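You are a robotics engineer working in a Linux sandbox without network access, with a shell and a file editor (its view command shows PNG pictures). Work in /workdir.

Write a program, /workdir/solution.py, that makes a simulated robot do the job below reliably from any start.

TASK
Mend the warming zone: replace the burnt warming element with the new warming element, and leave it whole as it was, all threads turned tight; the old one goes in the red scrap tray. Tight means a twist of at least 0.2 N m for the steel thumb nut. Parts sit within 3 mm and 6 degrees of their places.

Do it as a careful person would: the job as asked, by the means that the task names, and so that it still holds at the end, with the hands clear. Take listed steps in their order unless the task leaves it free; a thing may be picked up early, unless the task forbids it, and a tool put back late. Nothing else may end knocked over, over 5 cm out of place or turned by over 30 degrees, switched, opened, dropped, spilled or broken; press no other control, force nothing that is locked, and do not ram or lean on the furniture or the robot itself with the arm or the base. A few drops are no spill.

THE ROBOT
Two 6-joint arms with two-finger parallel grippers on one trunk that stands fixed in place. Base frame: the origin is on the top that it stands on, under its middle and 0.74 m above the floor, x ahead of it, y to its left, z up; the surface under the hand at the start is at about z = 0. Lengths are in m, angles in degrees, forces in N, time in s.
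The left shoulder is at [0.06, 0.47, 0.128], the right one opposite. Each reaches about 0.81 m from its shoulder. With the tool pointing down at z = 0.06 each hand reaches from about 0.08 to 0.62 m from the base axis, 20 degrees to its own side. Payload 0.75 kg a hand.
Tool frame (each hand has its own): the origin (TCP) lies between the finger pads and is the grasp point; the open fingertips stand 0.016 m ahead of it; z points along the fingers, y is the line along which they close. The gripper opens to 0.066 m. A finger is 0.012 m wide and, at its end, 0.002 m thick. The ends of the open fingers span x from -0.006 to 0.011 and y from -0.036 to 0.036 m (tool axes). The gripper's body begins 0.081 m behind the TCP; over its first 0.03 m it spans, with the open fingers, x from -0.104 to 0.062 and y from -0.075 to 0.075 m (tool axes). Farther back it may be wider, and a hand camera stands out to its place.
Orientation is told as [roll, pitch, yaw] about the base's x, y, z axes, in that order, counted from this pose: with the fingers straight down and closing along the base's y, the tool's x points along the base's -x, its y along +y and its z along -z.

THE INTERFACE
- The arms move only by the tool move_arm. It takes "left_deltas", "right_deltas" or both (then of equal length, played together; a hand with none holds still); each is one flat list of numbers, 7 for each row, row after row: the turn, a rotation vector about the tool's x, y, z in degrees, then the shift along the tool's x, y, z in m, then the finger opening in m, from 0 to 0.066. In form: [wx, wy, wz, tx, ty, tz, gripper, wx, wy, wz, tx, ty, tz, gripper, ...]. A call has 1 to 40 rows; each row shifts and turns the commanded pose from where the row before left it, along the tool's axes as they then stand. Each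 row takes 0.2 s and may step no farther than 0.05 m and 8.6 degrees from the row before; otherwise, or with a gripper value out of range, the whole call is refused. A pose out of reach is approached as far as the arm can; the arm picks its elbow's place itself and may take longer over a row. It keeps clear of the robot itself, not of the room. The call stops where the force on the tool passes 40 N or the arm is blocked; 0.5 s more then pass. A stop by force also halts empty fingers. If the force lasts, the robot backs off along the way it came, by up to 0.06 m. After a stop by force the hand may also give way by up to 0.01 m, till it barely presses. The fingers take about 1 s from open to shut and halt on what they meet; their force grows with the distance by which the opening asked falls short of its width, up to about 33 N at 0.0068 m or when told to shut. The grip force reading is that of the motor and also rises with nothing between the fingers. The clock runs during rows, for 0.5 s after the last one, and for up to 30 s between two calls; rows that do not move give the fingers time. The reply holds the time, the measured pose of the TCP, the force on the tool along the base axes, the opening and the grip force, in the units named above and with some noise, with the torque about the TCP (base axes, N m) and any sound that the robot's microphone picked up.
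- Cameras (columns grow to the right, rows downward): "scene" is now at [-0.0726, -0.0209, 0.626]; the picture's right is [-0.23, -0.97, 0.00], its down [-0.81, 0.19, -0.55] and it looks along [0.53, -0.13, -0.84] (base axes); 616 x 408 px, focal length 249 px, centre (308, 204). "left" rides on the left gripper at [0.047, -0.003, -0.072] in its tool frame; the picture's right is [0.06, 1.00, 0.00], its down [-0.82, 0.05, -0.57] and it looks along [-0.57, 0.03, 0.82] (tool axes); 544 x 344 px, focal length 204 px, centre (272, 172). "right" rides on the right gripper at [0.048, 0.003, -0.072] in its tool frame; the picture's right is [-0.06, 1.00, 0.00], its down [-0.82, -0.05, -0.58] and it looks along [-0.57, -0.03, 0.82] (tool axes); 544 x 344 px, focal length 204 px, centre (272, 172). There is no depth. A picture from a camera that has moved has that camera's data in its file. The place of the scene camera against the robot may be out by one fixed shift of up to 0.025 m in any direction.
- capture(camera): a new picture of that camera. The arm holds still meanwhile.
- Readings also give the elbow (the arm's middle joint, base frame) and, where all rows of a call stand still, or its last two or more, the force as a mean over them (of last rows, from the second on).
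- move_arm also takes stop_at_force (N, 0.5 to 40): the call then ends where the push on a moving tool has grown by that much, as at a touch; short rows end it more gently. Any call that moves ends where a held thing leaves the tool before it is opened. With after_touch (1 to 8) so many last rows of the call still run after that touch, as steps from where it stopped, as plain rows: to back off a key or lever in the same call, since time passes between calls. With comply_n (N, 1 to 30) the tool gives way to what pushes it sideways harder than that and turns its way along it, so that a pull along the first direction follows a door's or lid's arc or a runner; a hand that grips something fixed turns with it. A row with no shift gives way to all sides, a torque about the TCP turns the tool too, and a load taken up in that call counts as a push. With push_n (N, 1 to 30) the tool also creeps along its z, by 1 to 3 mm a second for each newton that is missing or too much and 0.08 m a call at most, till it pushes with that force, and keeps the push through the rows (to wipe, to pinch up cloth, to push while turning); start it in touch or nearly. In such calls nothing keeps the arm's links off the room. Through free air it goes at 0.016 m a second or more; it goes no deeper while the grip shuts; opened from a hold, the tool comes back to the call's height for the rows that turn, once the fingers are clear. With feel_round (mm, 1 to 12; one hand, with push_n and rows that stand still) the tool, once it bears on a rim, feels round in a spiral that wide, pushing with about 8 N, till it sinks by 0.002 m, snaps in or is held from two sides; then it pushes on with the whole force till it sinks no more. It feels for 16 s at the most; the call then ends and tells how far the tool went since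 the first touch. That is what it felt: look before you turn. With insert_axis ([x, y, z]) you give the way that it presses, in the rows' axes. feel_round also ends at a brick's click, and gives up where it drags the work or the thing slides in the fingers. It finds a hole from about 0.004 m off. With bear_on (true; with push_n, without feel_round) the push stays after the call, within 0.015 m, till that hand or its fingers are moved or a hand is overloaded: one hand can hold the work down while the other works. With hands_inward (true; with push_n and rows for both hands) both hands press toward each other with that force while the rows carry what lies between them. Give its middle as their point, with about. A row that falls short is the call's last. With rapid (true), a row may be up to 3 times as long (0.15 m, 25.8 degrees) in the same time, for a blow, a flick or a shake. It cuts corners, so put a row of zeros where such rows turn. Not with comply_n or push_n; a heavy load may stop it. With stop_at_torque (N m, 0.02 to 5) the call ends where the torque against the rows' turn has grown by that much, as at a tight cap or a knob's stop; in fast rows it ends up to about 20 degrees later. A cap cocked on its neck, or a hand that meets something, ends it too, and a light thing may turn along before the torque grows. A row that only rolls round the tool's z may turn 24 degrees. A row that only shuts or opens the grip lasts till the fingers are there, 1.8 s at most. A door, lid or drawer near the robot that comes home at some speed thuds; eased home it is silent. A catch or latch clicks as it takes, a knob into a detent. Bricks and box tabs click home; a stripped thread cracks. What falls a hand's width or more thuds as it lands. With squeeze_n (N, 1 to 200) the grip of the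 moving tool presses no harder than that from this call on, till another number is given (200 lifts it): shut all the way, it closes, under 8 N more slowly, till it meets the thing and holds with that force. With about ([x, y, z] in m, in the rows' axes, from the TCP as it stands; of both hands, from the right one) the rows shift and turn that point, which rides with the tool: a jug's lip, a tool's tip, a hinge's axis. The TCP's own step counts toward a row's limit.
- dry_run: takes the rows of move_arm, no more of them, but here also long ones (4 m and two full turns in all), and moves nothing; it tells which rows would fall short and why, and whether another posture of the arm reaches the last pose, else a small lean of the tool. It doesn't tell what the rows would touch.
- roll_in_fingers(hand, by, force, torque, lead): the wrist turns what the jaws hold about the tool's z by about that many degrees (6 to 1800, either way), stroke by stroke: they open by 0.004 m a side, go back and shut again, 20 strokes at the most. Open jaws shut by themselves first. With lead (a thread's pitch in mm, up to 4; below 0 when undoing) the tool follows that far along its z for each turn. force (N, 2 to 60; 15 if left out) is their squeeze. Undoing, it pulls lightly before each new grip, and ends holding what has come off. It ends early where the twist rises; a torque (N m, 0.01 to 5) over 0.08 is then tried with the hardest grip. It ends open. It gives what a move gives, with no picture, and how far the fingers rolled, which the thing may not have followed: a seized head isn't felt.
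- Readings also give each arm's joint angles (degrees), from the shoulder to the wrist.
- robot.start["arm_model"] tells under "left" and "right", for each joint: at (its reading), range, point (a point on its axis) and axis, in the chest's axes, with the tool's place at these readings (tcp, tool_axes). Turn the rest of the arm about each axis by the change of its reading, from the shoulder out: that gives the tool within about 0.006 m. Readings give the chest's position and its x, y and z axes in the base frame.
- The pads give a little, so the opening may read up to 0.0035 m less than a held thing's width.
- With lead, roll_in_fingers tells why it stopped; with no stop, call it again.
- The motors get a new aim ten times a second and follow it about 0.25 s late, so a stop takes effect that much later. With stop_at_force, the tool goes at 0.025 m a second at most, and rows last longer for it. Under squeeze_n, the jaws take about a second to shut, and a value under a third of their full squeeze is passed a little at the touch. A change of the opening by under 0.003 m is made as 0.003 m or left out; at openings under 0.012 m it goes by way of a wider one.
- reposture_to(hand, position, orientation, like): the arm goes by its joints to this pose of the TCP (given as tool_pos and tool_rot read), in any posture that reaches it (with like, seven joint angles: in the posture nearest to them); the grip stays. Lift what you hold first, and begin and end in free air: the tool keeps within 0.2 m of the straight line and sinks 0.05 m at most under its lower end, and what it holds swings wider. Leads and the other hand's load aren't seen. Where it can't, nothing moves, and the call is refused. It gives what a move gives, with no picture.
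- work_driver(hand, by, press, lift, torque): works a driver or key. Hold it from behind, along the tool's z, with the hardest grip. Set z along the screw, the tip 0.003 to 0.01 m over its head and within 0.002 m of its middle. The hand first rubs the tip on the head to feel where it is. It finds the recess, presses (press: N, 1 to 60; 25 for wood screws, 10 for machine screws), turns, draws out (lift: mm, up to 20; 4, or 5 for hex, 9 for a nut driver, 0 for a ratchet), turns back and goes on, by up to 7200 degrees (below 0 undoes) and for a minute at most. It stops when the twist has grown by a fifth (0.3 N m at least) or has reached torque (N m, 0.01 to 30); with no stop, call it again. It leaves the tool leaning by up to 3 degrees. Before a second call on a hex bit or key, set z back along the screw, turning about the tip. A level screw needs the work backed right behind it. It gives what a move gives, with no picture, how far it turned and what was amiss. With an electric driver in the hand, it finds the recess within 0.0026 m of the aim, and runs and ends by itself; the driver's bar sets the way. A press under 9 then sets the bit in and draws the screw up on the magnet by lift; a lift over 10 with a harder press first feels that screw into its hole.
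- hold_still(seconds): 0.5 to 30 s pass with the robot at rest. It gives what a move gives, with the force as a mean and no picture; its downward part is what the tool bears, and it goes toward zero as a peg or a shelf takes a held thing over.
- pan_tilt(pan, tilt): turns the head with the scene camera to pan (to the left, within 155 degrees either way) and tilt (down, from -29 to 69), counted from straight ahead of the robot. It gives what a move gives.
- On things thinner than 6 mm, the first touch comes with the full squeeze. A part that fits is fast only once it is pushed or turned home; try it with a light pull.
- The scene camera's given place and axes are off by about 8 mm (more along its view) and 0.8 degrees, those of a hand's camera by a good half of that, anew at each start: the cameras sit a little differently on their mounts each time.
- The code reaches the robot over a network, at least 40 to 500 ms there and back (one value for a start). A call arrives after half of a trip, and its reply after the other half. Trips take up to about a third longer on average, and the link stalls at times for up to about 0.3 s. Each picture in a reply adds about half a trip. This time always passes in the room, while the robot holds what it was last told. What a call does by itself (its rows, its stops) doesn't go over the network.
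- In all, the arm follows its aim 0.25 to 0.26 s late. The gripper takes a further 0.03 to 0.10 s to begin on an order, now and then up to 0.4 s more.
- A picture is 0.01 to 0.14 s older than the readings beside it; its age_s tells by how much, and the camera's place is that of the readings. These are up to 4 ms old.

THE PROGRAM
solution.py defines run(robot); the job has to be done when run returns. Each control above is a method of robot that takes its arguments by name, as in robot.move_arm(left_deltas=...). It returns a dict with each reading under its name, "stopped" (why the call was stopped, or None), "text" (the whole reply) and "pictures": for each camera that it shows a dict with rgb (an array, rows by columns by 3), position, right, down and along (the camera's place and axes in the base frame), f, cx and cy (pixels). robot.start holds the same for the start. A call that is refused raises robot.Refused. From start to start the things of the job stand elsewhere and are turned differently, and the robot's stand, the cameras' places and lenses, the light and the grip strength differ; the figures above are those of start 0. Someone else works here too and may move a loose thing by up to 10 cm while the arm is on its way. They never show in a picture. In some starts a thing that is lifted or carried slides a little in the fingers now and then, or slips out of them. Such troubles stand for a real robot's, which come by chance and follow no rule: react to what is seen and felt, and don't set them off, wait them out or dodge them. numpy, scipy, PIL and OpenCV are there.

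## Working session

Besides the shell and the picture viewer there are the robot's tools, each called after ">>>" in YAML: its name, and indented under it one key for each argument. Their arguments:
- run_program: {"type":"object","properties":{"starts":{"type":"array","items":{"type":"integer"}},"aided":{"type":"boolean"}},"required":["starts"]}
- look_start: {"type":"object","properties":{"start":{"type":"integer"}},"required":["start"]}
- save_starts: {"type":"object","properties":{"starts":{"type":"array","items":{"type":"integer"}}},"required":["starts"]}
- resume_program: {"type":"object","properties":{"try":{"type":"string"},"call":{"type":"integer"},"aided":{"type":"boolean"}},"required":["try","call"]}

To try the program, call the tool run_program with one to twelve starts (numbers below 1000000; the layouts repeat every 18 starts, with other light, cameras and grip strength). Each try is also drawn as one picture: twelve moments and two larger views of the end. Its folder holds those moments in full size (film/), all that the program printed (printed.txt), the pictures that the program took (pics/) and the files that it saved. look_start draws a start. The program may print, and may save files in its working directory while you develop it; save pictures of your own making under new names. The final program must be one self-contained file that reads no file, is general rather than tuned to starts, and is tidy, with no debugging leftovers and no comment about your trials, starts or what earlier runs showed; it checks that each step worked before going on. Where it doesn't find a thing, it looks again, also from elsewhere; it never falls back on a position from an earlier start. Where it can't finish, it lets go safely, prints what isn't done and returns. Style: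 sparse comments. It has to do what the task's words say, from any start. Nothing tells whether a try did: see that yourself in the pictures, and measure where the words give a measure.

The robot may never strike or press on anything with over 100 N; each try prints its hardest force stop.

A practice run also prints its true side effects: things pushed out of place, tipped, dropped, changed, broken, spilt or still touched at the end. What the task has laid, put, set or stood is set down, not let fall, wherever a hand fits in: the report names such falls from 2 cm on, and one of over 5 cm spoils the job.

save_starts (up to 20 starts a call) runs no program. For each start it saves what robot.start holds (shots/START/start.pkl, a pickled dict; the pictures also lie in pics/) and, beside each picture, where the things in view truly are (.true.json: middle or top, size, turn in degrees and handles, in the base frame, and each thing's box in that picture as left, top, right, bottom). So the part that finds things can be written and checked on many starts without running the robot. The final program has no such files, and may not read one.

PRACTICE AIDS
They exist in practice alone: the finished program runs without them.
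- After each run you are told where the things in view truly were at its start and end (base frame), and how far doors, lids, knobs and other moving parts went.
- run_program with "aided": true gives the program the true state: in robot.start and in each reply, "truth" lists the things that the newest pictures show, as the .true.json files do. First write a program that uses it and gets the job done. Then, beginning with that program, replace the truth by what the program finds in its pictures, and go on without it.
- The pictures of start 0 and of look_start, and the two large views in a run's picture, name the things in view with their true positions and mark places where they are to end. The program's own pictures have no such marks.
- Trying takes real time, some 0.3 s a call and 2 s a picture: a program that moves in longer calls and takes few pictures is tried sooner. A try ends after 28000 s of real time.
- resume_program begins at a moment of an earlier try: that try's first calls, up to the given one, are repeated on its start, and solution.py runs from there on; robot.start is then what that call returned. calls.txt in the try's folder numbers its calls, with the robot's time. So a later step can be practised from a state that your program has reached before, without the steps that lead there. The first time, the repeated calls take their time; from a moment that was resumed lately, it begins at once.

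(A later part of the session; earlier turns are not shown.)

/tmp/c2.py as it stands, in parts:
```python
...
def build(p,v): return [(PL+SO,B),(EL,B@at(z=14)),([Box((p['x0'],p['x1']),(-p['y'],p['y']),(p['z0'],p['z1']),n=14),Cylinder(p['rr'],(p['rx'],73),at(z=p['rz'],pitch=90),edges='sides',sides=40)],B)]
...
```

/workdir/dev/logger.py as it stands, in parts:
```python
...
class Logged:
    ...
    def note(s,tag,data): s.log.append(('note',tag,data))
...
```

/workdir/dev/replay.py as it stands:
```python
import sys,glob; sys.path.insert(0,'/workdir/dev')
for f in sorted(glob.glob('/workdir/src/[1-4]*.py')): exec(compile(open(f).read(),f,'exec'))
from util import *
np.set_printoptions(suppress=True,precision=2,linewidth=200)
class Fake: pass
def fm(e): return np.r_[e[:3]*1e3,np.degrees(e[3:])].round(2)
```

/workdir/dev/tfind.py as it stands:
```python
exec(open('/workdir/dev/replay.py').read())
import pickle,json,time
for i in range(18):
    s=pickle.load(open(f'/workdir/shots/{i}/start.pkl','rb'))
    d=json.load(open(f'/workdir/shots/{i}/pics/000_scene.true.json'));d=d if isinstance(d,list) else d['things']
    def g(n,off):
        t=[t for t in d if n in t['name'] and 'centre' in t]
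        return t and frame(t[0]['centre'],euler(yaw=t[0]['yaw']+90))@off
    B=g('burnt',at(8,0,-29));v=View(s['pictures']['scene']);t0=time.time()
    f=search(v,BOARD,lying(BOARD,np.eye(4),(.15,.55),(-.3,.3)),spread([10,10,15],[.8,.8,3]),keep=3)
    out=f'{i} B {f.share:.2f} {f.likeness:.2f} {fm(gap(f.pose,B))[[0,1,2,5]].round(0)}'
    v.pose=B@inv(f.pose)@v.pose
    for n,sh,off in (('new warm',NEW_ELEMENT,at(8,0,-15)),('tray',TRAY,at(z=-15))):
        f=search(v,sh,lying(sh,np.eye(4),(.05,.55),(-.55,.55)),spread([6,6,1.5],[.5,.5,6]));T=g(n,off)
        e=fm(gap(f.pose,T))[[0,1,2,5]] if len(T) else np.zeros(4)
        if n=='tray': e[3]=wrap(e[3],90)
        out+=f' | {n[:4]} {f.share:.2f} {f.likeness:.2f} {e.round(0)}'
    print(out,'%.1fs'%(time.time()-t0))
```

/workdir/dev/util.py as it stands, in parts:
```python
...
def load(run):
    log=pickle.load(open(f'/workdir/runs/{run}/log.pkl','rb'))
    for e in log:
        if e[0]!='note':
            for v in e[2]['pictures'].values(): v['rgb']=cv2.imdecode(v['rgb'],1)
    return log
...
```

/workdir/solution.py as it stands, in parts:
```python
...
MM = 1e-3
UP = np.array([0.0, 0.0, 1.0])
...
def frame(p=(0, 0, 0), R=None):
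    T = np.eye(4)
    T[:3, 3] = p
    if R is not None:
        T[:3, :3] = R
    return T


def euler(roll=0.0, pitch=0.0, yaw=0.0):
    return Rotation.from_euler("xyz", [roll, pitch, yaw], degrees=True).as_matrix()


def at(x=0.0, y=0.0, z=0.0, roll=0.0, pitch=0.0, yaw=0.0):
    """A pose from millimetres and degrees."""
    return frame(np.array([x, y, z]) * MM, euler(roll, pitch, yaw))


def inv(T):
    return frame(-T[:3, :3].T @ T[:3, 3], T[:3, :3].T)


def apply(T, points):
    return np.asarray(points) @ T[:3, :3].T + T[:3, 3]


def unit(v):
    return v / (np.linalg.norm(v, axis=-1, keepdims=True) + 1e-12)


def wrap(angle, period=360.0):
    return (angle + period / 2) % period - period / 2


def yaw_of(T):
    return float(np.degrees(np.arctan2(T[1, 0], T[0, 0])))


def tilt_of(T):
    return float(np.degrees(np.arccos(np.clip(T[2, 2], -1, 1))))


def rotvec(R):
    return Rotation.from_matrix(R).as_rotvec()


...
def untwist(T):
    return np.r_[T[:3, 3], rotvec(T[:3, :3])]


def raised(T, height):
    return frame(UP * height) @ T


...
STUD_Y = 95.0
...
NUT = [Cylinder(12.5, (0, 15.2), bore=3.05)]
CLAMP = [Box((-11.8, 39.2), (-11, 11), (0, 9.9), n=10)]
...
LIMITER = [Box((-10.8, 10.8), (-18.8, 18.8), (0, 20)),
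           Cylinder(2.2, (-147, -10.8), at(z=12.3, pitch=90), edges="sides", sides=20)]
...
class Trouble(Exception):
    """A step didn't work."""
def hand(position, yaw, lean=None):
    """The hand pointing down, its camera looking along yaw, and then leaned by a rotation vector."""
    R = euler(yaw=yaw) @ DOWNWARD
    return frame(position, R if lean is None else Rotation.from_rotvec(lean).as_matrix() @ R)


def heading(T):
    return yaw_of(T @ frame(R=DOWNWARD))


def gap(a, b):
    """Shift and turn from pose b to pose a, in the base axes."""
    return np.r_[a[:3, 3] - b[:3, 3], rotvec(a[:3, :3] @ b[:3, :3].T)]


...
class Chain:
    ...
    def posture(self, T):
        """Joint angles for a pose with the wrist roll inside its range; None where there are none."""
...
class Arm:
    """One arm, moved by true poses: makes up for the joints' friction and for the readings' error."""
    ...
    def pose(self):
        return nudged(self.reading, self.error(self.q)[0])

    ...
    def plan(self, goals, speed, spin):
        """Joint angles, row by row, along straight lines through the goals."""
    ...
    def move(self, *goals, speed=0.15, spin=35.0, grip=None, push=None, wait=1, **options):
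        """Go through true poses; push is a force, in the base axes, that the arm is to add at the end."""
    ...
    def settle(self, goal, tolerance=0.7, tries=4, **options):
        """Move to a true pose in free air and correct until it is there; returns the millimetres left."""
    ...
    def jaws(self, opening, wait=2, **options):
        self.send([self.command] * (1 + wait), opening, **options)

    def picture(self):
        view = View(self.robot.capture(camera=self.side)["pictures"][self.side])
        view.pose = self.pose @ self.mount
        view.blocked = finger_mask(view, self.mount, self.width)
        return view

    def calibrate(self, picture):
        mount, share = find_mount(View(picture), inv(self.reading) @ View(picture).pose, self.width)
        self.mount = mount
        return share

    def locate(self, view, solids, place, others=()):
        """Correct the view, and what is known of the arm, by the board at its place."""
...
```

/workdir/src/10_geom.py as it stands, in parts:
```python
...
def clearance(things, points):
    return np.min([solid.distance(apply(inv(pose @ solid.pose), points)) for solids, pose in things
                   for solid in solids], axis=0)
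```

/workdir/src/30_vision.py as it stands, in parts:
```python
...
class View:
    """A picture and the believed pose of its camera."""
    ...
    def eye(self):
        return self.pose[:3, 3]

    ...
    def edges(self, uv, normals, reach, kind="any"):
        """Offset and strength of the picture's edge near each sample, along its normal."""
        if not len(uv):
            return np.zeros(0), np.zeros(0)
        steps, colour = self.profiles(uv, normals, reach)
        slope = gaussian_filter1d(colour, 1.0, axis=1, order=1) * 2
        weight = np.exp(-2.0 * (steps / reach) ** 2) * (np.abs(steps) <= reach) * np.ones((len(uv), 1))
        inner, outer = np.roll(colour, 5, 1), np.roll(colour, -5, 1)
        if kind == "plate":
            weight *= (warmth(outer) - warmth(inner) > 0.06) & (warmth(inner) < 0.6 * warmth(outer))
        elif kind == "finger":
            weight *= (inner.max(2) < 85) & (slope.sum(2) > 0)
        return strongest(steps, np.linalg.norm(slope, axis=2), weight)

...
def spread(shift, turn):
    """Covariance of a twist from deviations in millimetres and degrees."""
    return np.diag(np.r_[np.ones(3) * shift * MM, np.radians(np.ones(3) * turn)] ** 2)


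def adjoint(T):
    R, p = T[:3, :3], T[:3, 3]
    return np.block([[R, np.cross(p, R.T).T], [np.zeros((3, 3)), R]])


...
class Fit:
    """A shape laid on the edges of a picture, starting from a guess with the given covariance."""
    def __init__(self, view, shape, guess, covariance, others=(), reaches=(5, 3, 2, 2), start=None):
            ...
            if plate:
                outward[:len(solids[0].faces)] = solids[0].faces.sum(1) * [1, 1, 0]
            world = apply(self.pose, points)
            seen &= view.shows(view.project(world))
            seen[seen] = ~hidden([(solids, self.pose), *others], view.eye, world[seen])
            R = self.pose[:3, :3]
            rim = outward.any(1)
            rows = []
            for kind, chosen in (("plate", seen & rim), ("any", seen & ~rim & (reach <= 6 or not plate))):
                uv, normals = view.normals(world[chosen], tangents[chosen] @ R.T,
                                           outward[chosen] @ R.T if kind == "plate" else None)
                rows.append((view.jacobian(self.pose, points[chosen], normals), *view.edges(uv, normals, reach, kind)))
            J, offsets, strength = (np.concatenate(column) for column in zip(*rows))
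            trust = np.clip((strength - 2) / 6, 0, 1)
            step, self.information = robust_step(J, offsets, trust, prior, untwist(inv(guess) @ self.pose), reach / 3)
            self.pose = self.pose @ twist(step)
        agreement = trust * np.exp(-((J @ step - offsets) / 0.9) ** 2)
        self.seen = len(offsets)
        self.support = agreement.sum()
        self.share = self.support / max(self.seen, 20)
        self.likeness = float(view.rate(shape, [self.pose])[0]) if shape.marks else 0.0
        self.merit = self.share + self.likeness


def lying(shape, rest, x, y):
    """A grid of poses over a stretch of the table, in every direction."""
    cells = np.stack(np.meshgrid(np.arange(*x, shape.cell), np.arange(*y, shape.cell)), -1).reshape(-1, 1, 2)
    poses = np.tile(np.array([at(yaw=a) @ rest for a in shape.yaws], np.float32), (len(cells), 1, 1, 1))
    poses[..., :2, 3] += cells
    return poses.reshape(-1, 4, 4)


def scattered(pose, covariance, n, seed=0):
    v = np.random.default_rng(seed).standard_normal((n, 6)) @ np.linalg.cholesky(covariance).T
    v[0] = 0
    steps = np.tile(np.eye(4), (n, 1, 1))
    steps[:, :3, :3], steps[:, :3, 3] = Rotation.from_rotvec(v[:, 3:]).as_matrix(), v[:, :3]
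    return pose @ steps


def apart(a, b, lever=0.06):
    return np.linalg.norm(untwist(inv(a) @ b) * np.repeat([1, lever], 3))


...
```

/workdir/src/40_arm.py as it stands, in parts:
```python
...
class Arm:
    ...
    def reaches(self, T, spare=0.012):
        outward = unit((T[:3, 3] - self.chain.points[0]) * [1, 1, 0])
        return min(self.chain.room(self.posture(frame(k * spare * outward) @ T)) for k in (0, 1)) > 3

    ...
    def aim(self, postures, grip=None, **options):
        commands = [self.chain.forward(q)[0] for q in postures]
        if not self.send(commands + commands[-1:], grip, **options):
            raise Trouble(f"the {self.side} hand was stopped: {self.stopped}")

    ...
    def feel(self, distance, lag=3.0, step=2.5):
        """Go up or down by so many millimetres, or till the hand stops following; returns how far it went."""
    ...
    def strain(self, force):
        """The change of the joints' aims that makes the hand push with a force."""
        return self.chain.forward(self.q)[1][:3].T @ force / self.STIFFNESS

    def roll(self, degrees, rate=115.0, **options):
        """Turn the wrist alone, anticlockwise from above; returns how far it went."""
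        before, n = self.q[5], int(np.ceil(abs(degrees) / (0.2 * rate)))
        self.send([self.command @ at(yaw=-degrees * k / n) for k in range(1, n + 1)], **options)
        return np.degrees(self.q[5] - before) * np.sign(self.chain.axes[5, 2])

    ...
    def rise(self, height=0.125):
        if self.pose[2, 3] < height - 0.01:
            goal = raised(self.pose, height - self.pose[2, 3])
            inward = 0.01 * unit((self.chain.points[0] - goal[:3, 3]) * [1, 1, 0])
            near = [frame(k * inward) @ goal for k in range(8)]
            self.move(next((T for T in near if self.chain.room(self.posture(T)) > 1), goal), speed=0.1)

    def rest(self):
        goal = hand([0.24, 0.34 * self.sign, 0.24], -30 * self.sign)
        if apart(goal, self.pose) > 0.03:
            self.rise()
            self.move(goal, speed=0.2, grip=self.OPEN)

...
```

```bash
cd /workdir && python3 - <<'EOF'
s=open('/workdir/src/30_vision.py').read()
s=s.replace('''        slope = gaussian_filter1d(colour, 1.0, axis=1, order=1) * 2
''','''        if kind == "red":
            colour = 60 * np.clip(np.log((colour[..., :1] + 15) / (np.abs(colour[..., 1:2]) + 15)), 0.35, 0.7)
        slope = gaussian_filter1d(colour, 1.0, axis=1, order=1) * 2
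''').replace('''            for kind, chosen in (("plate", seen & rim), ("any", seen & ~rim & (reach <= 6 or not plate))):''','''            for kind, chosen in (("plate", seen & rim),
                                 ("red" if shape is TRAY else "any", seen & ~rim & (reach <= 6 or not plate))):''')
open('/workdir/src/30_vision.py','w').write(s)
EOF
python3 dev/tfind.py | sed 's/.*| tray//; s/ [0-9.]*s$//' | tr '\n' ' '
cat > src/50_job.py <<'EOF'


# ---------------------------------------------------------------- the bench

class Part:
    def __init__(self, name, shape, rest=np.eye(4)):
        self.name, self.shape, self.rest, self.pose = name, shape, rest, None


def level(T, height=0.0):
    return frame([T[0, 3], T[1, 3], height], euler(yaw=yaw_of(T)))


def rim_grasps():
    """Hand poses on an element's wall; the first two keep the terminal in the camera's sight."""
    ways = [(148, 1), (-148, -1)] + [(a, s) for a in (135, -135, 45, -45) for s in (1, -1)]
    return [at(yaw=a) @ hand([0.0602, 0, 0.0325], -90 * s) @ at(x=-1) for a, s in ways]


def head_grasps():
    """Hand poses on the limiter's head, leaning more and more toward the rod for a longer reach."""
    return [at(z=7, pitch=-lean) @ hand([0, 0, 0.016], 0) @ at(x=-1) for lean in (0, 10, 20, 30)]


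def finger_points(opening):
    return np.array([(x, side * (opening / 2 / MM + y), 16 - h) for h in (0, 8, 16, 26, 38) for side in (1, -1)
                     for x, y in ((-3 - 0.36 * h, 1 + 0.1 * h), (7 + 0.2 * h, 2 + 0.43 * h))]) * MM


class Bench:
    """What is known of the things on the table, and the means to find, take and carry them."""

    def __init__(self, robot):
        self.robot = robot
        self.arms = self.left, self.right = Arm(robot, "left"), Arm(robot, "right")
        self.board = None
        self.burnt, self.new = Part("burnt element", BURNT_ELEMENT), Part("new element", NEW_ELEMENT)
        self.limiter, self.tray = Part("limiter", LIMITER, LIMITER_REST), Part("scrap tray", TRAY)
        self.clamps = {arm: Part(f"{arm.side} clamp", CLAMP) for arm in self.arms}
        self.nuts = {arm: Part(f"{arm.side} nut", NUT) for arm in self.arms}
        self.parts = [self.burnt, self.new, self.limiter, self.tray, *self.clamps.values(), *self.nuts.values()]

    def things(self, *without):
        return [(part.shape.solids, part.pose) for part in self.parts if part.pose is not None and part not in without]

    def obstacles(self, *without):
        return self.things(*without) + [(BOARD.solids, self.board), (ROBOT, np.eye(4))]

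    def stud(self, arm):
        """The frame of the stud on this arm's side, x toward the element."""
        return self.board @ at(y=STUD_Y * arm.sign, yaw=-90 * arm.sign)

    def use(self, arm):
        for other in self.arms:
            if other is not arm:
                other.rest()

    def overview(self):
        """A picture from the head, set in place by the board."""
        for pan, tilt in ((0, 60), (18, 55), (-18, 55), (0, 45)):
            self.robot.pan_tilt(pan=pan, tilt=tilt)
            view = View(self.robot.capture(camera="scene")["pictures"]["scene"])
            fit = search(view, BOARD, lying(BOARD, np.eye(4), (0.15, 0.55), (-0.35, 0.35)),
                         spread([10, 10, 15], [0.8, 0.8, 3]), keep=3)
            if fit.share > 0.4 and fit.likeness > 0.45:
                self.board = level(fit.pose) if self.board is None else self.board
                view.pose = self.board @ inv(fit.pose) @ view.pose
                return view
        raise Trouble("the warming zone isn't in sight")

    def anchor(self, arm):
        """Tie an arm's readings to the board; the first arm also says where the board stands."""
        self.use(arm)
        for x, y, z, yaw in ((-50, 50, 220, -45), (-60, 10, 170, 0), (0, 70, 150, -90)):
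            arm.move(self.board @ hand(np.array([x, y * arm.sign, z]) * MM, yaw * arm.sign))
            if not any(other.drift.seen for other in self.arms):
                view, (bx, by) = arm.picture(), self.board[:2, 3]
                fit = search(view, BOARD, lying(BOARD, np.eye(4), (bx - 0.07, bx + 0.07), (by - 0.07, by + 0.07)),
                             spread(12, 3), keep=3)
                if fit.share > 0.4:
                    self.board = frame((arm.pose - self.board @ inv(fit.pose) @ arm.pose)[:3, 3] * [1, 1, 0]) @ self.board
            self.look(arm)
        if len(arm.drift.seen) < 2:
            raise Trouble(f"the {arm.side} hand doesn't see the warming zone")

    def look(self, arm):
        """A picture from the hand, which brings up to date where the hand is and how it holds its load."""
        view = arm.picture()
        if arm.load:
            self.watch(arm, view)
        if np.linalg.norm((view.eye - self.board[:3, 3])[:2]) < 0.3:
            arm.locate(view, self.board, self.things(self.tray))
        if arm.load:
            arm.load.pose = view.pose @ inv(arm.mount) @ arm.hold
        return view

    def check_hold(self, arm):
        part = arm.load
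        part.pose = arm.pose @ arm.hold
        if arm.width < 0.004:
            arm.load = None
            raise Trouble(f"the {part.name} has left the fingers")

    def watch(self, arm, view):
        self.check_hold(arm)
        shape, guess, A = arm.load.shape, arm.load.pose, adjoint(inv(arm.hold))
        fit = Fit(view, shape, guess, A @ spread([1.5, 0.7, 1.5], [1, 1.5, 1]) @ A.T, reaches=(6, 4, 3, 2, 2))
        slide = A @ spread([6, 1, 6], [3, 10, 3]) @ A.T
        other = search(view, shape, scattered(guess, slide, 6000), slide / 4, keep=2)
        fit = other if other.merit > fit.merit + 0.08 else fit
        if fit.share > 0.3:
            arm.hold = inv(arm.pose) @ fit.pose
            arm.load.pose = fit.pose

    def seek(self, view, part, x, y):
        """Search a stretch of the table for a part, lying flat or else propped on something."""
        others = self.things(part, self.tray)
        fit = search(view, part.shape, lying(part.shape, part.rest, x, y), spread([6, 6, 3], [1, 1, 6]), others)
        if fit.merit < 1.55 and part is not self.tray:
            poses = np.concatenate([lying(part.shape, raised(part.rest, z), x, y) for z in (0.0, 0.014, 0.028)])
            other = search(view, part.shape, poses, spread([6, 6, 10], [8, 8, 6]), others)
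            fit = other if other.merit > fit.merit + 0.08 else fit
        if fit.share < 0.35 or fit.likeness < 0.3 or fit.merit < 0.9:
            return False
        part.pose = fit.pose
        return True

    def seek_from_head(self, part):
        return self.seek(self.overview(), part, (0.04, 0.56), (-0.52, 0.52))

    def hover(self, arm, point, yaw, height=0.2):
        """Look down on a point, from as near to it as the arm gets."""
        arm.rise()
        inward = unit((arm.chain.points[0] - point) * [1, 1, 0])
        for back, turn in product(np.arange(0, 0.25, 0.02), (0, 25, -25)):
            goal = hand([*(point + back * inward)[:2], height], yaw + turn) @ at(x=15)
            if arm.reaches(goal) and clearance([(ROBOT, np.eye(4))], apply(goal, PALM)).min() > 0:
                arm.move(goal, grip=Arm.OPEN)
                return self.look(arm)
        raise Trouble(f"the {arm.side} hand can't look at {np.round(point, 2)}")

    def find(self, arm, part):
        """Find a part with the hand's camera: where it was last, where the head sees it, then all round."""
        self.use(arm)

        def places():
            if part.pose is not None:
                yield part.pose[:3, 3]
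            arm.rest()
            if self.seek_from_head(part):
                yield part.pose[:3, 3]
            for x, y in ((0.3, 0.3), (0.17, 0.22), (0.17, 0.05), (0.33, 0.1), (0.28, -0.05)):
                yield np.array([x, y * arm.sign, 0])

        for place in places():
            bearing = np.degrees(np.arctan2(*(place - arm.chain.points[0])[1::-1]))
            for turn in (0, 90 * arm.sign):
                view = self.hover(arm, place, bearing + turn)
                if self.seek(view, part, *(place[:2, None] + [-0.15, 0.15])):
                    if np.linalg.norm((part.pose[:3, 3] - place)[:2]) < 0.035:
                        return
                    place = part.pose[:3, 3]
                    if self.seek(self.hover(arm, place, bearing + turn), part, *(place[:2, None] + [-0.05, 0.05])):
                        return
        raise Trouble(f"the {part.name} isn't to be found")

    def track(self, view, part, shift=2.5, turn=1.5):
        fit = Fit(view, part.shape, part.pose, spread(shift, turn), self.things(part, self.tray), (8, 5, 3, 2, 2))
        if fit.share < 0.4:
            raise Trouble(f"the {part.name} isn't where it was")
        part.pose = fit.pose

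    def choose_grasp(self, arm, part, grasps, opening, target):
        """The first grasp that has room here and at the target; failing that, the roomiest here."""
        def room(pose, grasp, opening):
            T = pose @ grasp
            if not arm.reaches(T) or not arm.reaches(raised(T, 0.04)):
                return -1.0
            return clearance(self.obstacles(part, self.tray), apply(T, np.r_[finger_points(opening), PALM])).min()

        for grasp in grasps:
            if room(part.pose, grasp, opening) > 2 * MM and (target is None or room(target, grasp, opening) >= 0):
                return grasp
        grasp = max(grasps, key=lambda grasp: room(part.pose, grasp, opening))
        if room(part.pose, grasp, opening) < 0:
            raise Trouble(f"the {part.name} is out of the {arm.side} hand's reach")
        return grasp

    def take(self, arm, part, target=None):
        """Grip a part that has just been seen, following it on the way down."""
        grasps, opening, width = (head_grasps(), 0.056, 0.0367) if part is self.limiter else (rim_grasps(), 0.026, 0.0086)
        grasp = self.choose_grasp(arm, part, grasps, opening, target)
        above = part.pose @ grasp
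        arm.move(frame([*arm.pose[:2, 3], max(arm.pose[2, 3], 0.125)], above[:3, :3]), grip=opening)
        for height in (55, 24):
            goal = part.pose @ grasp @ at(z=-height)
            if height < 30 or arm.reaches(goal, 0.003):
                arm.settle(goal, 1.2, 1 + (height < 30), speed=0.1)
                self.track(self.look(arm), part)
        arm.settle(part.pose @ grasp @ at(z=-22), 1.2, 2)
        arm.settle(part.pose @ grasp, 0.9, 2, upright=0.8, speed=0.03)
        self.track(self.look(arm), part, 1.5, 1.0)
        if arm.settle(part.pose @ grasp, 0.8, 3, upright=0.8) > 3:
            raise Trouble(f"the fingers don't get round the {part.name}")
        arm.jaws(0.0, squeeze_n=200)
        if abs(arm.width - width) > 0.004:
            arm.jaws(opening)
            raise Trouble(f"the fingers missed the {part.name}")
        arm.load, arm.hold = part, inv(arm.pose) @ part.pose
        self.look(arm)

    def release(self, arm):
        if arm.load:
            arm.load.pose = arm.pose @ arm.hold
        arm.aim([arm.q + arm.bias])
        arm.jaws(min(arm.width + 0.012, Arm.OPEN))
        arm.load = None
        arm.move(arm.pose @ at(z=-24), speed=0.05)

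    def route(self, arm, target):
        """Poses of the load on the lowest way that passes over everything."""
        start, grasp, obstacles = arm.load.pose, inv(arm.hold), self.obstacles(arm.load)
        end = arm.posture(raised(target, 0.02) @ grasp)
        if arm.chain.room(end) < 1:
            raise Trouble(f"the {arm.side} hand can't bring the {arm.load.name} there")
        turn = arm.turn(arm.q, end)
        turn += wrap(yaw_of(target) - yaw_of(start) - turn)
        lean = rotvec(start[:3, :3].T @ euler(yaw=-turn) @ target[:3, :3])
        a, b = start[:3, 3], target[:3, 3]
        side = np.sign(apply(inv(self.board), a + b - self.board[:3, 3])[1])
        arc = apply(self.board, np.array([(-60, 10), (-105, 65), (-105, 130)]) @ [[1, 0, 0], [0, side, 0]] * MM)
        best = None
        for via, pace in product(([], arc, arc[::-1]), ((0, 1), (0, 0.4), (0.6, 1))):
            corners = np.array([a, *via, b]) * [1, 1, 0]
            length = np.r_[0, np.cumsum(np.linalg.norm(np.diff(corners, axis=0), axis=1))] + 1e-6
            n = int(max(length[-1] / 0.02, abs(turn) / (pace[1] - pace[0]) / 7, 2))
            poses = [frame([np.interp(k * length[-1], length, c) for c in corners.T],
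                           euler(yaw=turn * np.interp(k, pace, (0, 1))) @ start[:3, :3]
                           @ Rotation.from_rotvec(lean * min(1, 3 * k)).as_matrix()) for k in np.linspace(0, 1, n + 1)]
            points = np.concatenate([apply(T, arm.load.shape.underside) for T in poses])
            height = next((z for z in np.arange(max(a[2], b[2]) + 0.012, 0.15, 0.004) if z + points[:, 2].min() > 0.012
                           and clearance(obstacles, points + z * UP).min() > 0.011), None)
            if height is None:
                continue
            cost, poses = height + 0.05 * length[-1], [raised(T, height) for T in poses]
            palms = np.concatenate([apply(T @ grasp, PALM) for T in poses])
            cost += 0.1 * (clearance(obstacles, palms).min() <= 0)
            if best is None or cost < best[0] - 1e-4:
                try:
                    arm.plan([T @ grasp for T in poses], 1.0, 200.0)
                    best = cost, poses
                except Trouble:
                    continue
        if best is None:
            raise Trouble(f"there is no free way for the {arm.load.name}")
        return best[1]

    def carry(self, arm, target):
        """Bring the load over its target, checking the hold on the way."""
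        for _ in range(5):
            poses, hold = self.route(arm, target), arm.hold
            for leg in [poses[:1], *np.array_split(poses[1:], len(poses) // 14 + 1)]:
                arm.move(*(T @ inv(arm.hold) for T in leg), speed=0.11 if len(leg) > 1 else 0.05)
                if len(leg) == 1:
                    arm.settle(leg[0] @ inv(arm.hold), 2.5, 1, upright=1)
                self.look(arm)
                if apart(hold, arm.hold, 0.12) > 0.008:
                    break
            else:
                return
        raise Trouble(f"the {arm.load.name} keeps sliding")

    def bring(self, arm, target, tolerance, looks=3, point=np.zeros(3)):
        """Hold the load at a pose, as the camera sees it."""
        for _ in range(looks):
            arm.settle(target @ inv(arm.hold), tolerance, 3, 0.35, apply(arm.hold, point), speed=0.04)
            self.look(arm)
            miss = untwist(inv(target @ frame(point)) @ arm.load.pose @ frame(point))
            if np.linalg.norm(miss * [1, 1, 0.35, 0.03, 0.03, 0.05]) < 1.2 * tolerance * MM:
                return

    def set_down(self, arm, target):
        self.carry(arm, target)
        self.bring(arm, raised(target, 0.009), 2.0, 1)
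        arm.feel(-18)
        self.release(arm)

    def free_spot(self, arm):
        """A pose for the load on bare table, well away from other things and not far off."""
        part, grasp = arm.load, inv(arm.hold)
        poses = np.array([at(x, y, yaw=yaw) @ part.rest for x in range(100, int(self.board[0, 3] / MM) + 60, 15)
                          for y in range(-300, 301, 20) for yaw in range(0, 360, 30)])
        body = np.r_[part.shape.underside[::3], apply(grasp, finger_points(arm.width + 0.02)[:4])]
        points = (body @ poses[:, :3, :3].transpose(0, 2, 1) + poses[:, None, :3, 3]) * [1, 1, 0] + 0.005 * UP
        room = clearance(self.obstacles(part), points.reshape(-1, 3)).reshape(len(poses), -1).min(1)
        room[(points[..., 0].min(1) < 0.06) | (points[..., 0].max(1) > self.board[0, 3] + 0.1)] = 0
        far = np.array([apart(part.pose, T) for T in poses])
        for i in np.argsort(0.1 * far - np.minimum(room, 0.045))[:300]:
            T = poses[i] @ grasp
            if room[i] > 0.012 and arm.reaches(T, 0.1) and clearance(self.obstacles(part), apply(T, PALM)).min() > 0:
                try:
                    self.route(arm, poses[i])
                    return poses[i]
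                except Trouble:
                    continue
        raise Trouble(f"there is no room to put the {part.name} down")
EOF
cat > src/60_steps.py <<'EOF'


# ---------------------------------------------------------------- the repair

class Repair(Bench):
    """The nuts are only backed off, so that the clamps lift over their cheeks and swing aside on their studs."""

    SLACKEN, SWING, STROKE = 5.6, 90.0, 315.0
    TIGHT = 0.4

    def __init__(self, robot):
        super().__init__(robot)
        self.backed = {arm: 0.0 for arm in self.arms}

    def survey(self):
        for arm in self.arms:
            arm.calibrate()
        self.overview()
        self.anchor(self.left)
        self.burnt.pose, self.limiter.pose = self.board @ ELEMENT_SEAT, self.board @ LIMITER_SEAT
        for arm in self.arms:
            self.clamps[arm].pose, self.nuts[arm].pose = (self.stud(arm) @ at(z=z) for z in (CLAMP_Z, NUT_Z))

    def come_to_stud(self, arm):
        self.use(arm)
        if len(arm.drift.seen) < 2:
            self.anchor(arm)
        above = self.stud(arm) @ hand([0, 0, 0.115], 0)
        if np.linalg.norm(gap(above, arm.pose)[:2]) > 0.04:
            arm.rise()
        arm.move(above, grip=0.04)
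        return self.look(arm)

    def grip_nut(self, arm, ahead, squeeze):
        """Grip the nut with the wrist placed so that it can turn by that many degrees."""
        self.nuts[arm].pose = self.stud(arm) @ at(z=NUT_Z + self.backed[arm])
        low = arm.pose[2, 3] < self.nuts[arm].pose[2, 3] + 0.03
        arm.roll(-ahead / 2 - np.degrees(arm.q[5]) * np.sign(arm.chain.axes[5, 2]))
        goal = hand(apply(self.nuts[arm].pose, [0, 0, 0.02]), heading(arm.pose))
        if not low:
            arm.settle(raised(goal, 0.02), 1.5, 1)
            self.look(arm)
        if arm.settle(goal, 0.9, 3, speed=0.03) > 3:
            raise Trouble(f"the fingers don't get round the {arm.side} nut")
        arm.jaws(0.0, squeeze_n=squeeze)
        if abs(arm.width - 0.0243) > 0.0025:
            arm.jaws(0.04)
            raise Trouble(f"the fingers missed the {arm.side} nut")
        arm.aim([arm.q + arm.bias])

    def back_off(self, arm, height):
        while height - self.backed[arm] > 0.03:
            by = min(self.STROKE, (height - self.backed[arm]) / PITCH * 360 + 2)
            self.grip_nut(arm, by, 200)
            went = arm.roll(by)
            arm.jaws(0.036)
            self.backed[arm] += (went - 2) / 360 * PITCH
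            if went < by / 2:
                raise Trouble(f"the {arm.side} nut doesn't turn")
        arm.move(raised(arm.pose, 0.025), speed=0.06, grip=0.04)

    def find_clamp(self, arm, view):
        """The clamp's angle from its place, outward."""
        clamp, stud = self.clamps[arm], self.stud(arm)
        guesses = [at(z=CLAMP_Z)] + [at(z=CLAMP_Z + CHEEK, yaw=a * arm.sign) for a in range(-16, 130, 8)]
        fit = max((Fit(view, CLAMP, stud @ guess, spread(0.5, [0.7, 0.7, 5]), self.things(clamp), (4, 3, 2))
                   for guess in guesses), key=lambda fit: fit.support / (fit.seen + 15))
        if fit.share > 0.45:
            clamp.pose = fit.pose
        return yaw_of(inv(stud) @ clamp.pose) * arm.sign

    def swing(self, arm, angle):
        """Take the clamp by its free end and turn it about the stud, just above the cheeks."""
        clamp, stud = self.clamps[arm], self.stud(arm)
        grasp = hand([0.029, 0, 0.0185], 0)

        def held(a, lift):
            return stud @ at(z=CLAMP_Z + lift, yaw=a * arm.sign) @ grasp

        now = yaw_of(inv(stud) @ clamp.pose) * arm.sign
        arm.move(held(now, 42), grip=0.044)
        now = self.find_clamp(arm, self.look(arm))
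        lift = clamp.pose[2, 3] / MM - CLAMP_Z
        if abs(now - angle) < (20 if angle else 4.5) and (angle or lift < 2):
            return True
        arm.settle(held(now, lift + 18), 1.5, 1, speed=0.06)
        arm.settle(held(now, lift), 0.8, 3, upright=0.8, speed=0.03)
        arm.jaws(0.0, squeeze_n=200)
        if abs(arm.width - 0.021) > 0.002:
            self.release(arm)
            raise Trouble(f"the fingers missed the {clamp.name}")
        grasp = inv(stud @ at(z=CLAMP_Z + lift, yaw=now * arm.sign)) @ arm.pose
        lift += arm.feel(CHEEK + 1.2 - lift)
        for _ in range(3):
            if lift < CHEEK + 0.5:
                lift += arm.feel(CHEEK + 1.2 - lift)
        print('   lift',lift,arm.force)
        first = now + np.clip(angle - now, -10, 10)
        arm.move(held(first, CHEEK + 1.2), spin=15)
        print('   first',arm.moment,arm.width)
        if abs(arm.moment[2]) < 0.3:
            arm.move(*(held(a, CHEEK + 0.8) for a in np.linspace(first, angle, 13)[1:]))
        now = yaw_of(inv(stud) @ arm.pose @ inv(grasp)) * arm.sign
        if not angle:
            arm.settle(held(0, CHEEK), 0.7, 2)
            print('   drop',arm.feel(-CHEEK - 4))
        clamp.pose = stud @ at(z=CLAMP_Z + CHEEK * (now > 12), yaw=now * arm.sign)
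        self.release(arm)
        return False

    def unclamp(self, arm):
        self.come_to_stud(arm)
        for more in (0, 0, 0.4, 0.6):
            if more or self.backed[arm] < self.SLACKEN - 0.1:
                self.back_off(arm, max(self.SLACKEN, self.backed[arm] + more))
            if self.swing(arm, self.SWING) or self.swing(arm, self.SWING):
                return
        raise Trouble(f"the {arm.side} clamp doesn't swing aside")

    def limiter_arm(self):
        return min(self.arms, key=lambda arm: np.linalg.norm((self.board @ LIMITER_SEAT)[:3, 3] - arm.chain.points[0]))

    def offset(self, part, seat):
        """Millimetres sideways and upward, and degrees, that a part is off its seat."""
        miss = untwist(inv(self.board @ seat) @ part.pose)
        return np.linalg.norm(miss[:2]) / MM, miss[2] / MM, np.degrees(np.linalg.norm(miss[3:]))

    def unplug_limiter(self):
        arm, limiter = self.limiter_arm(), self.limiter
        if not arm.load:
            self.find(arm, limiter)
            if clearance([(BOARD.solids, self.board)], apply(limiter.pose, LIMITER.underside) * [1, 1, 0]).min() > 0:
                return
            self.take(arm, limiter)
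        if self.offset(limiter, LIMITER_SEAT)[0] < 3:
            start = arm.pose[2, 3]
            arm.feel(PIN + 2)
            print('   pull',arm.pose[2,3]-start,arm.force)
            for _ in range(8):
                if arm.pose[2, 3] - start < 0.004:
                    arm.aim([arm.q + arm.lead + arm.strain(4 * UP)])
                    print('   pull',arm.pose[2,3]-start,arm.force)
            self.look(arm)
            if self.offset(limiter, LIMITER_SEAT)[1] < 2.5:
                self.release(arm)
                raise Trouble("the limiter doesn't come out")
        self.set_down(arm, self.free_spot(arm))

    def in_tray(self):
        local = inv(self.tray.pose) @ self.burnt.pose
        return np.abs(local[:2, 3]).max() < 0.035 and local[2, 3] < 0.014 and tilt_of(local) < 7

    def scrap_burnt(self):
        arm = self.right
        self.use(arm)
        if not arm.load:
            arm.rest()
            if not self.seek_from_head(self.tray):
                self.find(arm, self.tray)
            self.find(arm, self.burnt)
            self.take(arm, self.burnt)

        def target():
            choices = [level(self.tray.pose, 0.004) @ at(yaw=a) @ at(x=3) for a in (45, 135, 225, 315)]
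            choices = [T for T in choices if arm.reaches(T @ inv(arm.hold))] or choices
            return min(choices, key=lambda T: abs(wrap(yaw_of(T) - yaw_of(self.burnt.pose))))

        self.carry(arm, target())
        self.bring(arm, raised(target(), 0.009), 2.0, 1)
        print('   down',arm.feel(-18))
        self.release(arm)

    def fit_new(self):
        arm, seat = self.left, self.board @ ELEMENT_SEAT
        if not arm.load:
            self.find(arm, self.new)
            self.take(arm, self.new, seat)
        self.carry(arm, seat)
        for _ in range(5):
            self.bring(arm, raised(seat, 0.012), 0.5, 4, np.array([-0.03, 0, 0]))
            print('   hover',fm(untwist(inv(seat)@self.new.pose)))
            arm.feel(-18)
            self.look(arm)
            print('   down',fm(untwist(inv(seat)@self.new.pose)),arm.force)
            aside, above, turned = self.offset(self.new, ELEMENT_SEAT)
            if aside < 2 and above < 2 and turned < 3:
                break
        self.release(arm)

    def plug_limiter(self):
        arm, seat = self.limiter_arm(), self.board @ LIMITER_SEAT
        if not arm.load:
            self.find(arm, self.limiter)
            self.take(arm, self.limiter, seat)
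        self.carry(arm, seat)
        for _ in range(6):
            self.bring(arm, seat @ at(z=PIN + 2.5), 0.35, 4, -PIN * MM * UP)
            print('   hover',fm(untwist(inv(seat)@self.limiter.pose)))
            arm.feel(-PIN - 6, step=2)
            self.look(arm)
            print('   down',fm(untwist(inv(seat)@self.limiter.pose)),arm.force)
            if self.offset(self.limiter, LIMITER_SEAT)[1] < PIN - 2:
                break
        for _ in range(6):
            arm.aim([arm.q + arm.lead + arm.strain(-4 * UP)]);st(arm,'push')
        self.look(arm)
        print('   down',fm(untwist(inv(seat)@self.limiter.pose)),arm.force)
        self.release(arm)

    def clamp(self, arm):
        self.come_to_stud(arm)
        if not any(self.swing(arm, 0) for _ in range(3)):
            raise Trouble(f"the {arm.side} clamp doesn't go back")

    def tighten(self, arm):
        self.come_to_stud(arm)
        while self.backed[arm] > 0.45:
            by = -min(self.STROKE, (self.backed[arm] - 0.4) / PITCH * 360)
            self.grip_nut(arm, by, 12)
            self.backed[arm] += (arm.roll(by) + 2) / 360 * PITCH
            print('   run',arm.moment)
            arm.jaws(0.036)
        self.grip_nut(arm, -300, 200)
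        tot=0
        for k in range(60):
            tot+=arm.roll(-(10 if k<10 else 3 if arm.moment[2]<.12 else 1));print('   tq',round(tot,1),arm.moment[2],arm.width)
            if arm.moment[2]>.45: break
        self.release(arm)

    def steps(self):
        yield "finding the warming zone", self.survey
        for arm in self.arms:
            yield f"freeing the {arm.side} clamp", lambda arm=arm: self.unclamp(arm)
        yield "taking out the limiter", self.unplug_limiter
        yield "scrapping the burnt element", self.scrap_burnt
        yield "fitting the new element", self.fit_new
        yield "plugging in the limiter", self.plug_limiter
        for arm in self.arms:
            yield f"putting back the {arm.side} clamp", lambda arm=arm: self.clamp(arm)
            yield f"tightening the {arm.side} nut", lambda arm=arm: self.tighten(arm)
EOF
cat > dev/trace.py <<'EOF'
np.set_printoptions(suppress=True,precision=2,linewidth=200)
def fm(e): return np.r_[e[:3]*1e3,np.degrees(e[3:])].round(1)
def st(a,tag=''): print('  ',tag,a.side,'p',a.pose[:3,3]*1e3,'F',a.force,'M',a.moment,'w',a.width,a.stopped or '',[l for l in a.text.split('\n') if 'heard' in l])
_OFF={'burnt element':('burnt',(-8,0,15)),'new element':('new warm',(-8,0,15)),'limiter':('limiter',(-68,0,7)),'scrap tray':('tray',(0,0,15)),'left clamp':('clamp',(13.7,0,5)),'right clamp':('clamp',(13.7,0,5)),'left nut':('nut',(0,0,7.6)),'right nut':('nut',(0,0,7.6))}
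def terr(job,part):
    e=[e for e in job.robot.log if e[0]=='capture'][-1][2].get('truth')
    if not e or part.pose is None: return ''
    n,o=_OFF[part.name];c=apply(part.pose,np.array(o)*MM);sh=getattr(job,'_shift',None)
    t=[t for t in e if n in t['name'] and 'centre' in t]
    if not t: return 'T-'
    b=[t for t in job.robot.start['truth'] if 'burnt' in t['name']][0];Bt=frame(np.array(b['centre'])*[1,1,0]+[.008,0,0]);W=Bt@inv(job.board)
    c=apply(W,c);t=min(t,key=lambda t:np.linalg.norm(c-t['centre']))
    return 'err %s yaw %.0f tilt %.0f/%s'%(((c-t['centre'])*1e3).round(1),wrap(yaw_of(W@part.pose)-t['yaw']-(0 if n=='clamp' else 90),90 if n=='tray' else 360),tilt_of(part.pose),t['tilt'])
def _wrap(cls,name,after):
    f=getattr(cls,name)
    def g(self,*a,**k):
        r=f(self,*a,**k);after(self,r,*a,**k);return r
    setattr(cls,name,g)
_last={}
_search=search
def search(*a,**k):
    r=_search(*a,**k);_last['s']=_last.get('s',[])[-1:]+[r];return r
_wrap(Fit,'__init__',lambda s,r,*a,**k:_last.update(f=s))
def _p(s,*a): print('  ',s.robot.n,*a)
_wrap(Bench,'seek',lambda s,r,v,p,*a:_p(s,'seek',p.name,r,['%.2f+%.2f'%(f.share,f.likeness) for f in _last['s']],terr(s,p)))
_wrap(Bench,'track',lambda s,r,v,p,*a:_p(s,'track',p.name,'%.2f+%.2f'%(_last['f'].share,_last['f'].likeness),terr(s,p)))
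_wrap(Bench,'look',lambda s,r,a:a.load and _p(s,'hold',fm(untwist(a.hold@inv(_last.setdefault(('h',a.load.name),a.hold)))),terr(s,a.load)))
_wrap(Bench,'release',lambda s,r,a:[_last.pop(k) for k in list(_last) if k[0]=='h'])
_wrap(Bench,'route',lambda s,r,a,t:_p(s,'route n',len(r),'z %.3f'%r[0][2,3],'to',t[:3,3],round(yaw_of(t))))
_wrap(Repair,'find_clamp',lambda s,r,a,v:_p(s,'clamp %.1f z %.1f'%(r,s.clamps[a].pose[2,3]*1e3),terr(s,s.clamps[a])))
_wrap(Arm,'settle',lambda s,r,g,tol=.7,*a,**k:s.robot.note('settle',(tol,r)))
_wrap(Arm,'trim',lambda s,r,m,w:s.robot.note('trim',np.linalg.norm(w@m)*1e3))
_wrap(Arm,'locate',lambda s,r,*a:s.robot.note('locate',(r,_last['f'].share,_last['f'].support)))
_wrap(Arm,'take',lambda s,r,rep:[_p(s,s.side,l) for l in rep['text'].split('\n') if 'heard' in l]+[_p(s,s.side,'STOP',s.stopped)if s.stopped else 0])
EOF
cat > /tmp/main.py <<'EOF'
def main(robot):
    job=Repair(robot)
    for name,step in job.steps():
        print(robot.n,name);step()
    for a in job.arms: a.rest()
EOF
cat src/[1-6]*.py dev/logger.py dev/trace.py /tmp/main.py > solution.py; python3 -c "import solution"
```

```text
 0.64 0.57 [ 1. -0. -3. -1.]  0.72 0.61 [ 0.  2.  1. -0.]  0.62 0.58 [ 2. -3. -3.  0.]  0.52 0.59 [-6.  8.  1. -0.]  0.72 0.59 [ 2. -0.  1. -0.]  0.59 0.53 [ 3. -4. -5.  1.]  0.62 0.54 [ 3. -3. -3.  0.]  0.73 0.63 [ 3.  0.  1. -1.]  0.57 0.54 [ 4. -3. -5.  0.]  0.64 0.58 [ 2. -2. -3.  0.]  0.62 0.54 [ 2. -3. -3. -0.]  0.56 0.57 [-7.  6.  2.  0.]  0.57 0.58 [ 0. -1. -0.  0.]  0.62 0.57 [ 3. -3. -3. -0.]  0.65 0.57 [ 2. -0. -1. -0.]  0.70 0.59 [ 1. -0. -1. -0.]  0.64 0.58 [ 3. -2. -2.  1.]  0.64 0.56 [ 5. -3. -3.  0.] 
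```

>>> run_program:
  starts: [0]
  aided: true

```text
start 0: the program crashed; ended at 326 s after 167 calls; force stops 0; side effects: none; picture: runs/009_start0/film.png
truly, at the start (base frame, m): new warming element middle [0.198, 0.26, 0.015], turned -35.0 degrees; hold-down clamp middle [0.283, 0.096, 0.049], turned -90.0 degrees; hold-down clamp middle [0.283, -0.066, 0.049], turned 90.0 degrees; heat limiter middle [0.299, 0.015, 0.041], turned -90.0 degrees; steel thumb nut middle [0.283, 0.11, 0.062], turned -90.0 degrees; steel thumb nut middle [0.283, -0.08, 0.062], turned -90.0 degrees; burnt warming element middle [0.275, 0.015, 0.029], turned -90.0 degrees; red scrap tray top [0.304, -0.334, 0.004], turned -107.0 degrees; warming zone leaflet middle [0.524, 0.049, 0.133], turned -89.0 degrees; red scrap tray middle [0.304, -0.334, 0.015], turned -107.0 degrees
truly, at the end (base frame, m): new warming element middle [0.198, 0.26, 0.015], turned -35.0 degrees; hold-down clamp middle [0.296, 0.11, 0.053], turned 1.0 degrees; hold-down clamp middle [0.296, -0.081, 0.053], turned -1.0 degrees; heat limiter middle [0.299, 0.015, 0.041], turned -90.0 degrees; steel thumb nut middle [0.283, 0.11, 0.067], turned 142.0 degrees; steel thumb nut middle [0.283, -0.08, 0.067], turned 140.0 degrees; burnt warming element middle [0.275, 0.015, 0.029], turned -90.0 degrees; red scrap tray top [0.304, -0.334, 0.004], turned -107.0 degrees; warming zone leaflet middle [0.524, 0.049, 0.133], turned -89.0 degrees; red scrap tray middle [0.304, -0.334, 0.015], turned -107.0 degrees; white burner switch middle [0.237, -0.561, 0.026], turned -97.0 degrees; white burner switch middle [0.332, -0.56, 0.026], turned -84.0 degrees; brown burner switch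 middle [0.237, -0.645, 0.026], turned -86.0 degrees; brown burner switch middle [0.332, -0.645, 0.026], turned -93.0 degrees; red pilot light middle [0.413, -0.613, 0.018], turned 90.0 degrees; lamp holder middle [0.413, -0.635, 0.01], turned -90.0 degrees
0 finding the warming zone
13 freeing the left clamp
   65 clamp -0.2 z 44.0 err [-0.1  0.2 -0.1] yaw -0 tilt 0/0
   lift 5.359826836264741 [-0.1 -0.2 -7. ]
   first [-0.14 -0.05 -0.01] 0.0209
   82 clamp 91.0 z 47.3 err [ 0.3  0.1 -0.8] yaw -0 tilt 1/0
82 freeing the right clamp
   143 clamp -1.0 z 44.4 err [ 0.5 -0.3  0.4] yaw 1 tilt 0/0
   lift 5.679957860465139 [-0.3 -1.2 -7.9]
   first [0.01 0.02 0.02] 0.0209
   159 clamp 90.4 z 47.6 err [ 0.7  0.4 -0.5] yaw 1 tilt 1/0
159 taking out the limiter
   163 seek limiter True ['0.72+0.75', '0.64+0.92'] err [  5.9  -8.6 -33.2] yaw -0 tilt 8/0
Traceback (most recent call last):
  File "solution.py", line 1428, in run
    try: main(r)
         ~~~~^^^
  File "solution.py", line 1467, in main
    print(robot.n,name);step()
                        ~~~~^^
  File "solution.py", line 1294, in unplug_limiter
    self.take(arm, limiter)
    ~~~~~~~~~^^^^^^^^^^^^^^
  File "solution.py", line 1053, in take
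    self.track(self.look(arm), part)
    ~~~~~~~~~~^^^^^^^^^^^^^^^^^^^^^^
  File "solution.py", line 1446, in g
    r=f(self,*a,**k);after(self,r,*a,**k);return r
  File "solution.py", line 1024, in track
    raise Trouble(f"the {part.name} isn't where it was")
<run_path>.Trouble: the limiter isn't where it was
```

```bash
cd /workdir && wc -l src/*.py && cat > dev/build.sh <<'EOF'
#!/bin/bash
# build.sh [run call] : dev build with logger + trace
cd /workdir; cat src/[1-6]*.py dev/logger.py dev/trace.py dev/main.py > solution.py
[ -n "$1" ] && echo "_RESUME=('$1',$2)" >> solution.py
python3 -c "import solution"; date
EOF
chmod +x dev/build.sh; cp /tmp/main.py dev/main.py; python3 - <<'EOF'
s=open('/workdir/src/50_job.py').read()
s=s.replace('''        if fit.merit < 1.55 and part is not self.tray:
''','''        if part.pose is not None:
            other = search(view, part.shape, part.pose[None], spread(2, 1), others)
            fit = other if other.merit > fit.merit - 0.05 else fit
        if fit.share < 0.72 and part is not self.tray:
''')
open('/workdir/src/50_job.py','w').write(s)
s=open('/workdir/src/30_vision.py').read()
s=s.replace("self.merit = self.share + self.likeness","self.merit = 1.4 * self.share + 0.6 * self.likeness")
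open('/workdir/src/30_vision.py','w').write(s)
s=open('/workdir/dev/trace.py').read()
s=s.replace("_last.get('s',[])[-1:]","_last.get('s',[])[-2:]")
open('/workdir/dev/trace.py','w').write(s)
EOF
dev/build.sh 009_start0 159
```

```text
  186 src/10_geom.py
   80 src/20_parts.py
  253 src/30_vision.py
  335 src/40_arm.py
  306 src/50_job.py
  240 src/60_steps.py
 1400 total
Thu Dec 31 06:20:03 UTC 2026
```

>>> resume_program:
  try: "009_start0"
  call: 159
  aided: true

```text
start 0: the program crashed; ended at 374 s after 41 calls; force stops 0; side effects: warmer limiter is still touched; picture: runs/010_start0/film.png
truly, at the start (base frame, m): new warming element middle [0.198, 0.26, 0.015], turned -35.0 degrees; hold-down clamp middle [0.283, 0.096, 0.049], turned -90.0 degrees; hold-down clamp middle [0.283, -0.066, 0.049], turned 90.0 degrees; heat limiter middle [0.299, 0.015, 0.041], turned -90.0 degrees; steel thumb nut middle [0.283, 0.11, 0.062], turned -90.0 degrees; steel thumb nut middle [0.283, -0.08, 0.062], turned -90.0 degrees; burnt warming element middle [0.275, 0.015, 0.029], turned -90.0 degrees; red scrap tray top [0.304, -0.334, 0.004], turned -107.0 degrees; warming zone leaflet middle [0.524, 0.049, 0.133], turned -89.0 degrees; red scrap tray middle [0.304, -0.334, 0.015], turned -107.0 degrees
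truly, at the end (base frame, m): new warming element middle [0.198, 0.26, 0.015], turned -35.0 degrees; hold-down clamp middle [0.296, 0.11, 0.053], turned 1.0 degrees; hold-down clamp middle [0.296, -0.081, 0.053], turned -1.0 degrees; heat limiter middle [0.276, 0.223, 0.151], turned -89.0 degrees; steel thumb nut middle [0.283, 0.11, 0.067], turned 142.0 degrees; steel thumb nut middle [0.283, -0.08, 0.067], turned 140.0 degrees; burnt warming element middle [0.275, 0.015, 0.029], turned -90.0 degrees; red scrap tray top [0.304, -0.334, 0.004], turned -107.0 degrees; red scrap tray middle [0.304, -0.334, 0.015], turned -107.0 degrees; warming zone leaflet middle [0.524, 0.049, 0.133], turned -89.0 degrees; white burner switch middle [0.237, -0.561, 0.026], turned -97.0 degrees; white burner switch middle [0.332, -0.56, 0.026], turned -84.0 degrees; brown burner switch middle [0.237, -0.645, 0.026], turned -86.0 degrees; brown burner switch middle [0.332, -0.645, 0.026], turned -93.0 degrees; red pilot light middle [0.413, -0.613, 0.018], turned 90.0 degrees; lamp holder middle [0.413, -0.635, 0.01], turned -90.0 degrees
9]
   first [0.01 0.02 0.02] 0.0209
==== LIVE from 159
   159 clamp 90.4 z 47.6 err [ 0.7  0.4 -0.5] yaw 1 tilt 1/0
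159 taking out the limiter
   163 seek limiter True ['0.72+0.75', '0.68+0.93', '0.81+0.91'] err [-0.   0.1 -0.5] yaw 0 tilt 1/0
   167 track limiter 0.88+0.62 err [ 0.1 -0.1 -1.8] yaw -0 tilt 1/0
   171 track limiter 0.86+0.58 err [ 0.1 -0.  -2.2] yaw -0 tilt 1/0
   175 track limiter 0.87+0.45 err [ 0.2  0.  -2.6] yaw -0 tilt 2/0
   180 hold [ 0.  0. -0.  0.  0.  0.] err [ 0.4  0.  -3. ] yaw -0 tilt 2/0
   181 left heard: pop
   pull 0.008353421805068387 [-0.4  1.4 -3.8]
   186 hold [-0. -0.  0. -0.  0.  0.] err [ 0.8 -0.5 -3.1] yaw -0 tilt 2/0
   186 route n 24 z 0.066 to [0.34 0.22 0.01] 0
   186 route n 24 z 0.066 to [0.34 0.22 0.01] 0
   190 hold [ 0.2 -0.  -0.4  0.  -0.6 -0. ] err [ 0.3  0.4 -2.6] yaw -0 tilt 2/1
   192 hold [  3.6  -0.4  17.   -1.9 -18.5  -0.6] err [ 11.2   0.8 -40. ] yaw 0 tilt 27/6
   192 route n 10 z 0.071 to [0.34 0.22 0.01] 0
   194 hold [  3.7  -0.6  16.8  -1.7 -18.3  -0.3] err [ 11.9   2.  -39.3] yaw -1 tilt 27/7
   196 hold [ -1.8  -0.6  16.6  -3.1 -53.5  -2.6] err [ 29.4  -1.9 -74.9] yaw 2 tilt 43/12
   196 route n 3 z 0.105 to [0.34 0.22 0.01] 0
   198 hold [ -2.8  -0.2  28.5  -0.6 -47.9  -1.5] err [ 23.   -1.8 -82.5] yaw 2 tilt 37/13
   198 route n 3 z 0.104 to [0.34 0.22 0.01] 0
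   200 hold [  4.7   0.   28.6   0.5 -71.4  -1.3] err [ 39.9  -2.2 -95. ] yaw 4 tilt 61/13
Traceback (most recent call last):
  File "solution.py", line 1431, in run
    try: main(r)
         ~~~~^^^
  File "solution.py", line 1470, in main
    print(robot.n,name);step()
                        ~~~~^^
  File "solution.py", line 1310, in unplug_limiter
    self.set_down(arm, self.free_spot(arm))
    ~~~~~~~~~~~~~^^^^^^^^^^^^^^^^^^^^^^^^^^
  File "solution.py", line 1140, in set_down
    self.carry(arm, target)
    ~~~~~~~~~~^^^^^^^^^^^^^
  File "solution.py", line 1118, in carry
    poses, hold = self.route(arm, target), arm.hold
                  ~~~~~~~~~~^^^^^^^^^^^^^
  File "solution.py", line 1449, in g
    r=f(self,*a,**k);after(self,r,*a,**k);return r
  File "solution.py", line 1112, in route
    raise Trouble(f"there is no free way for the {arm.load.name}")
<run_path>.Trouble: there is no free way for the limiter
```

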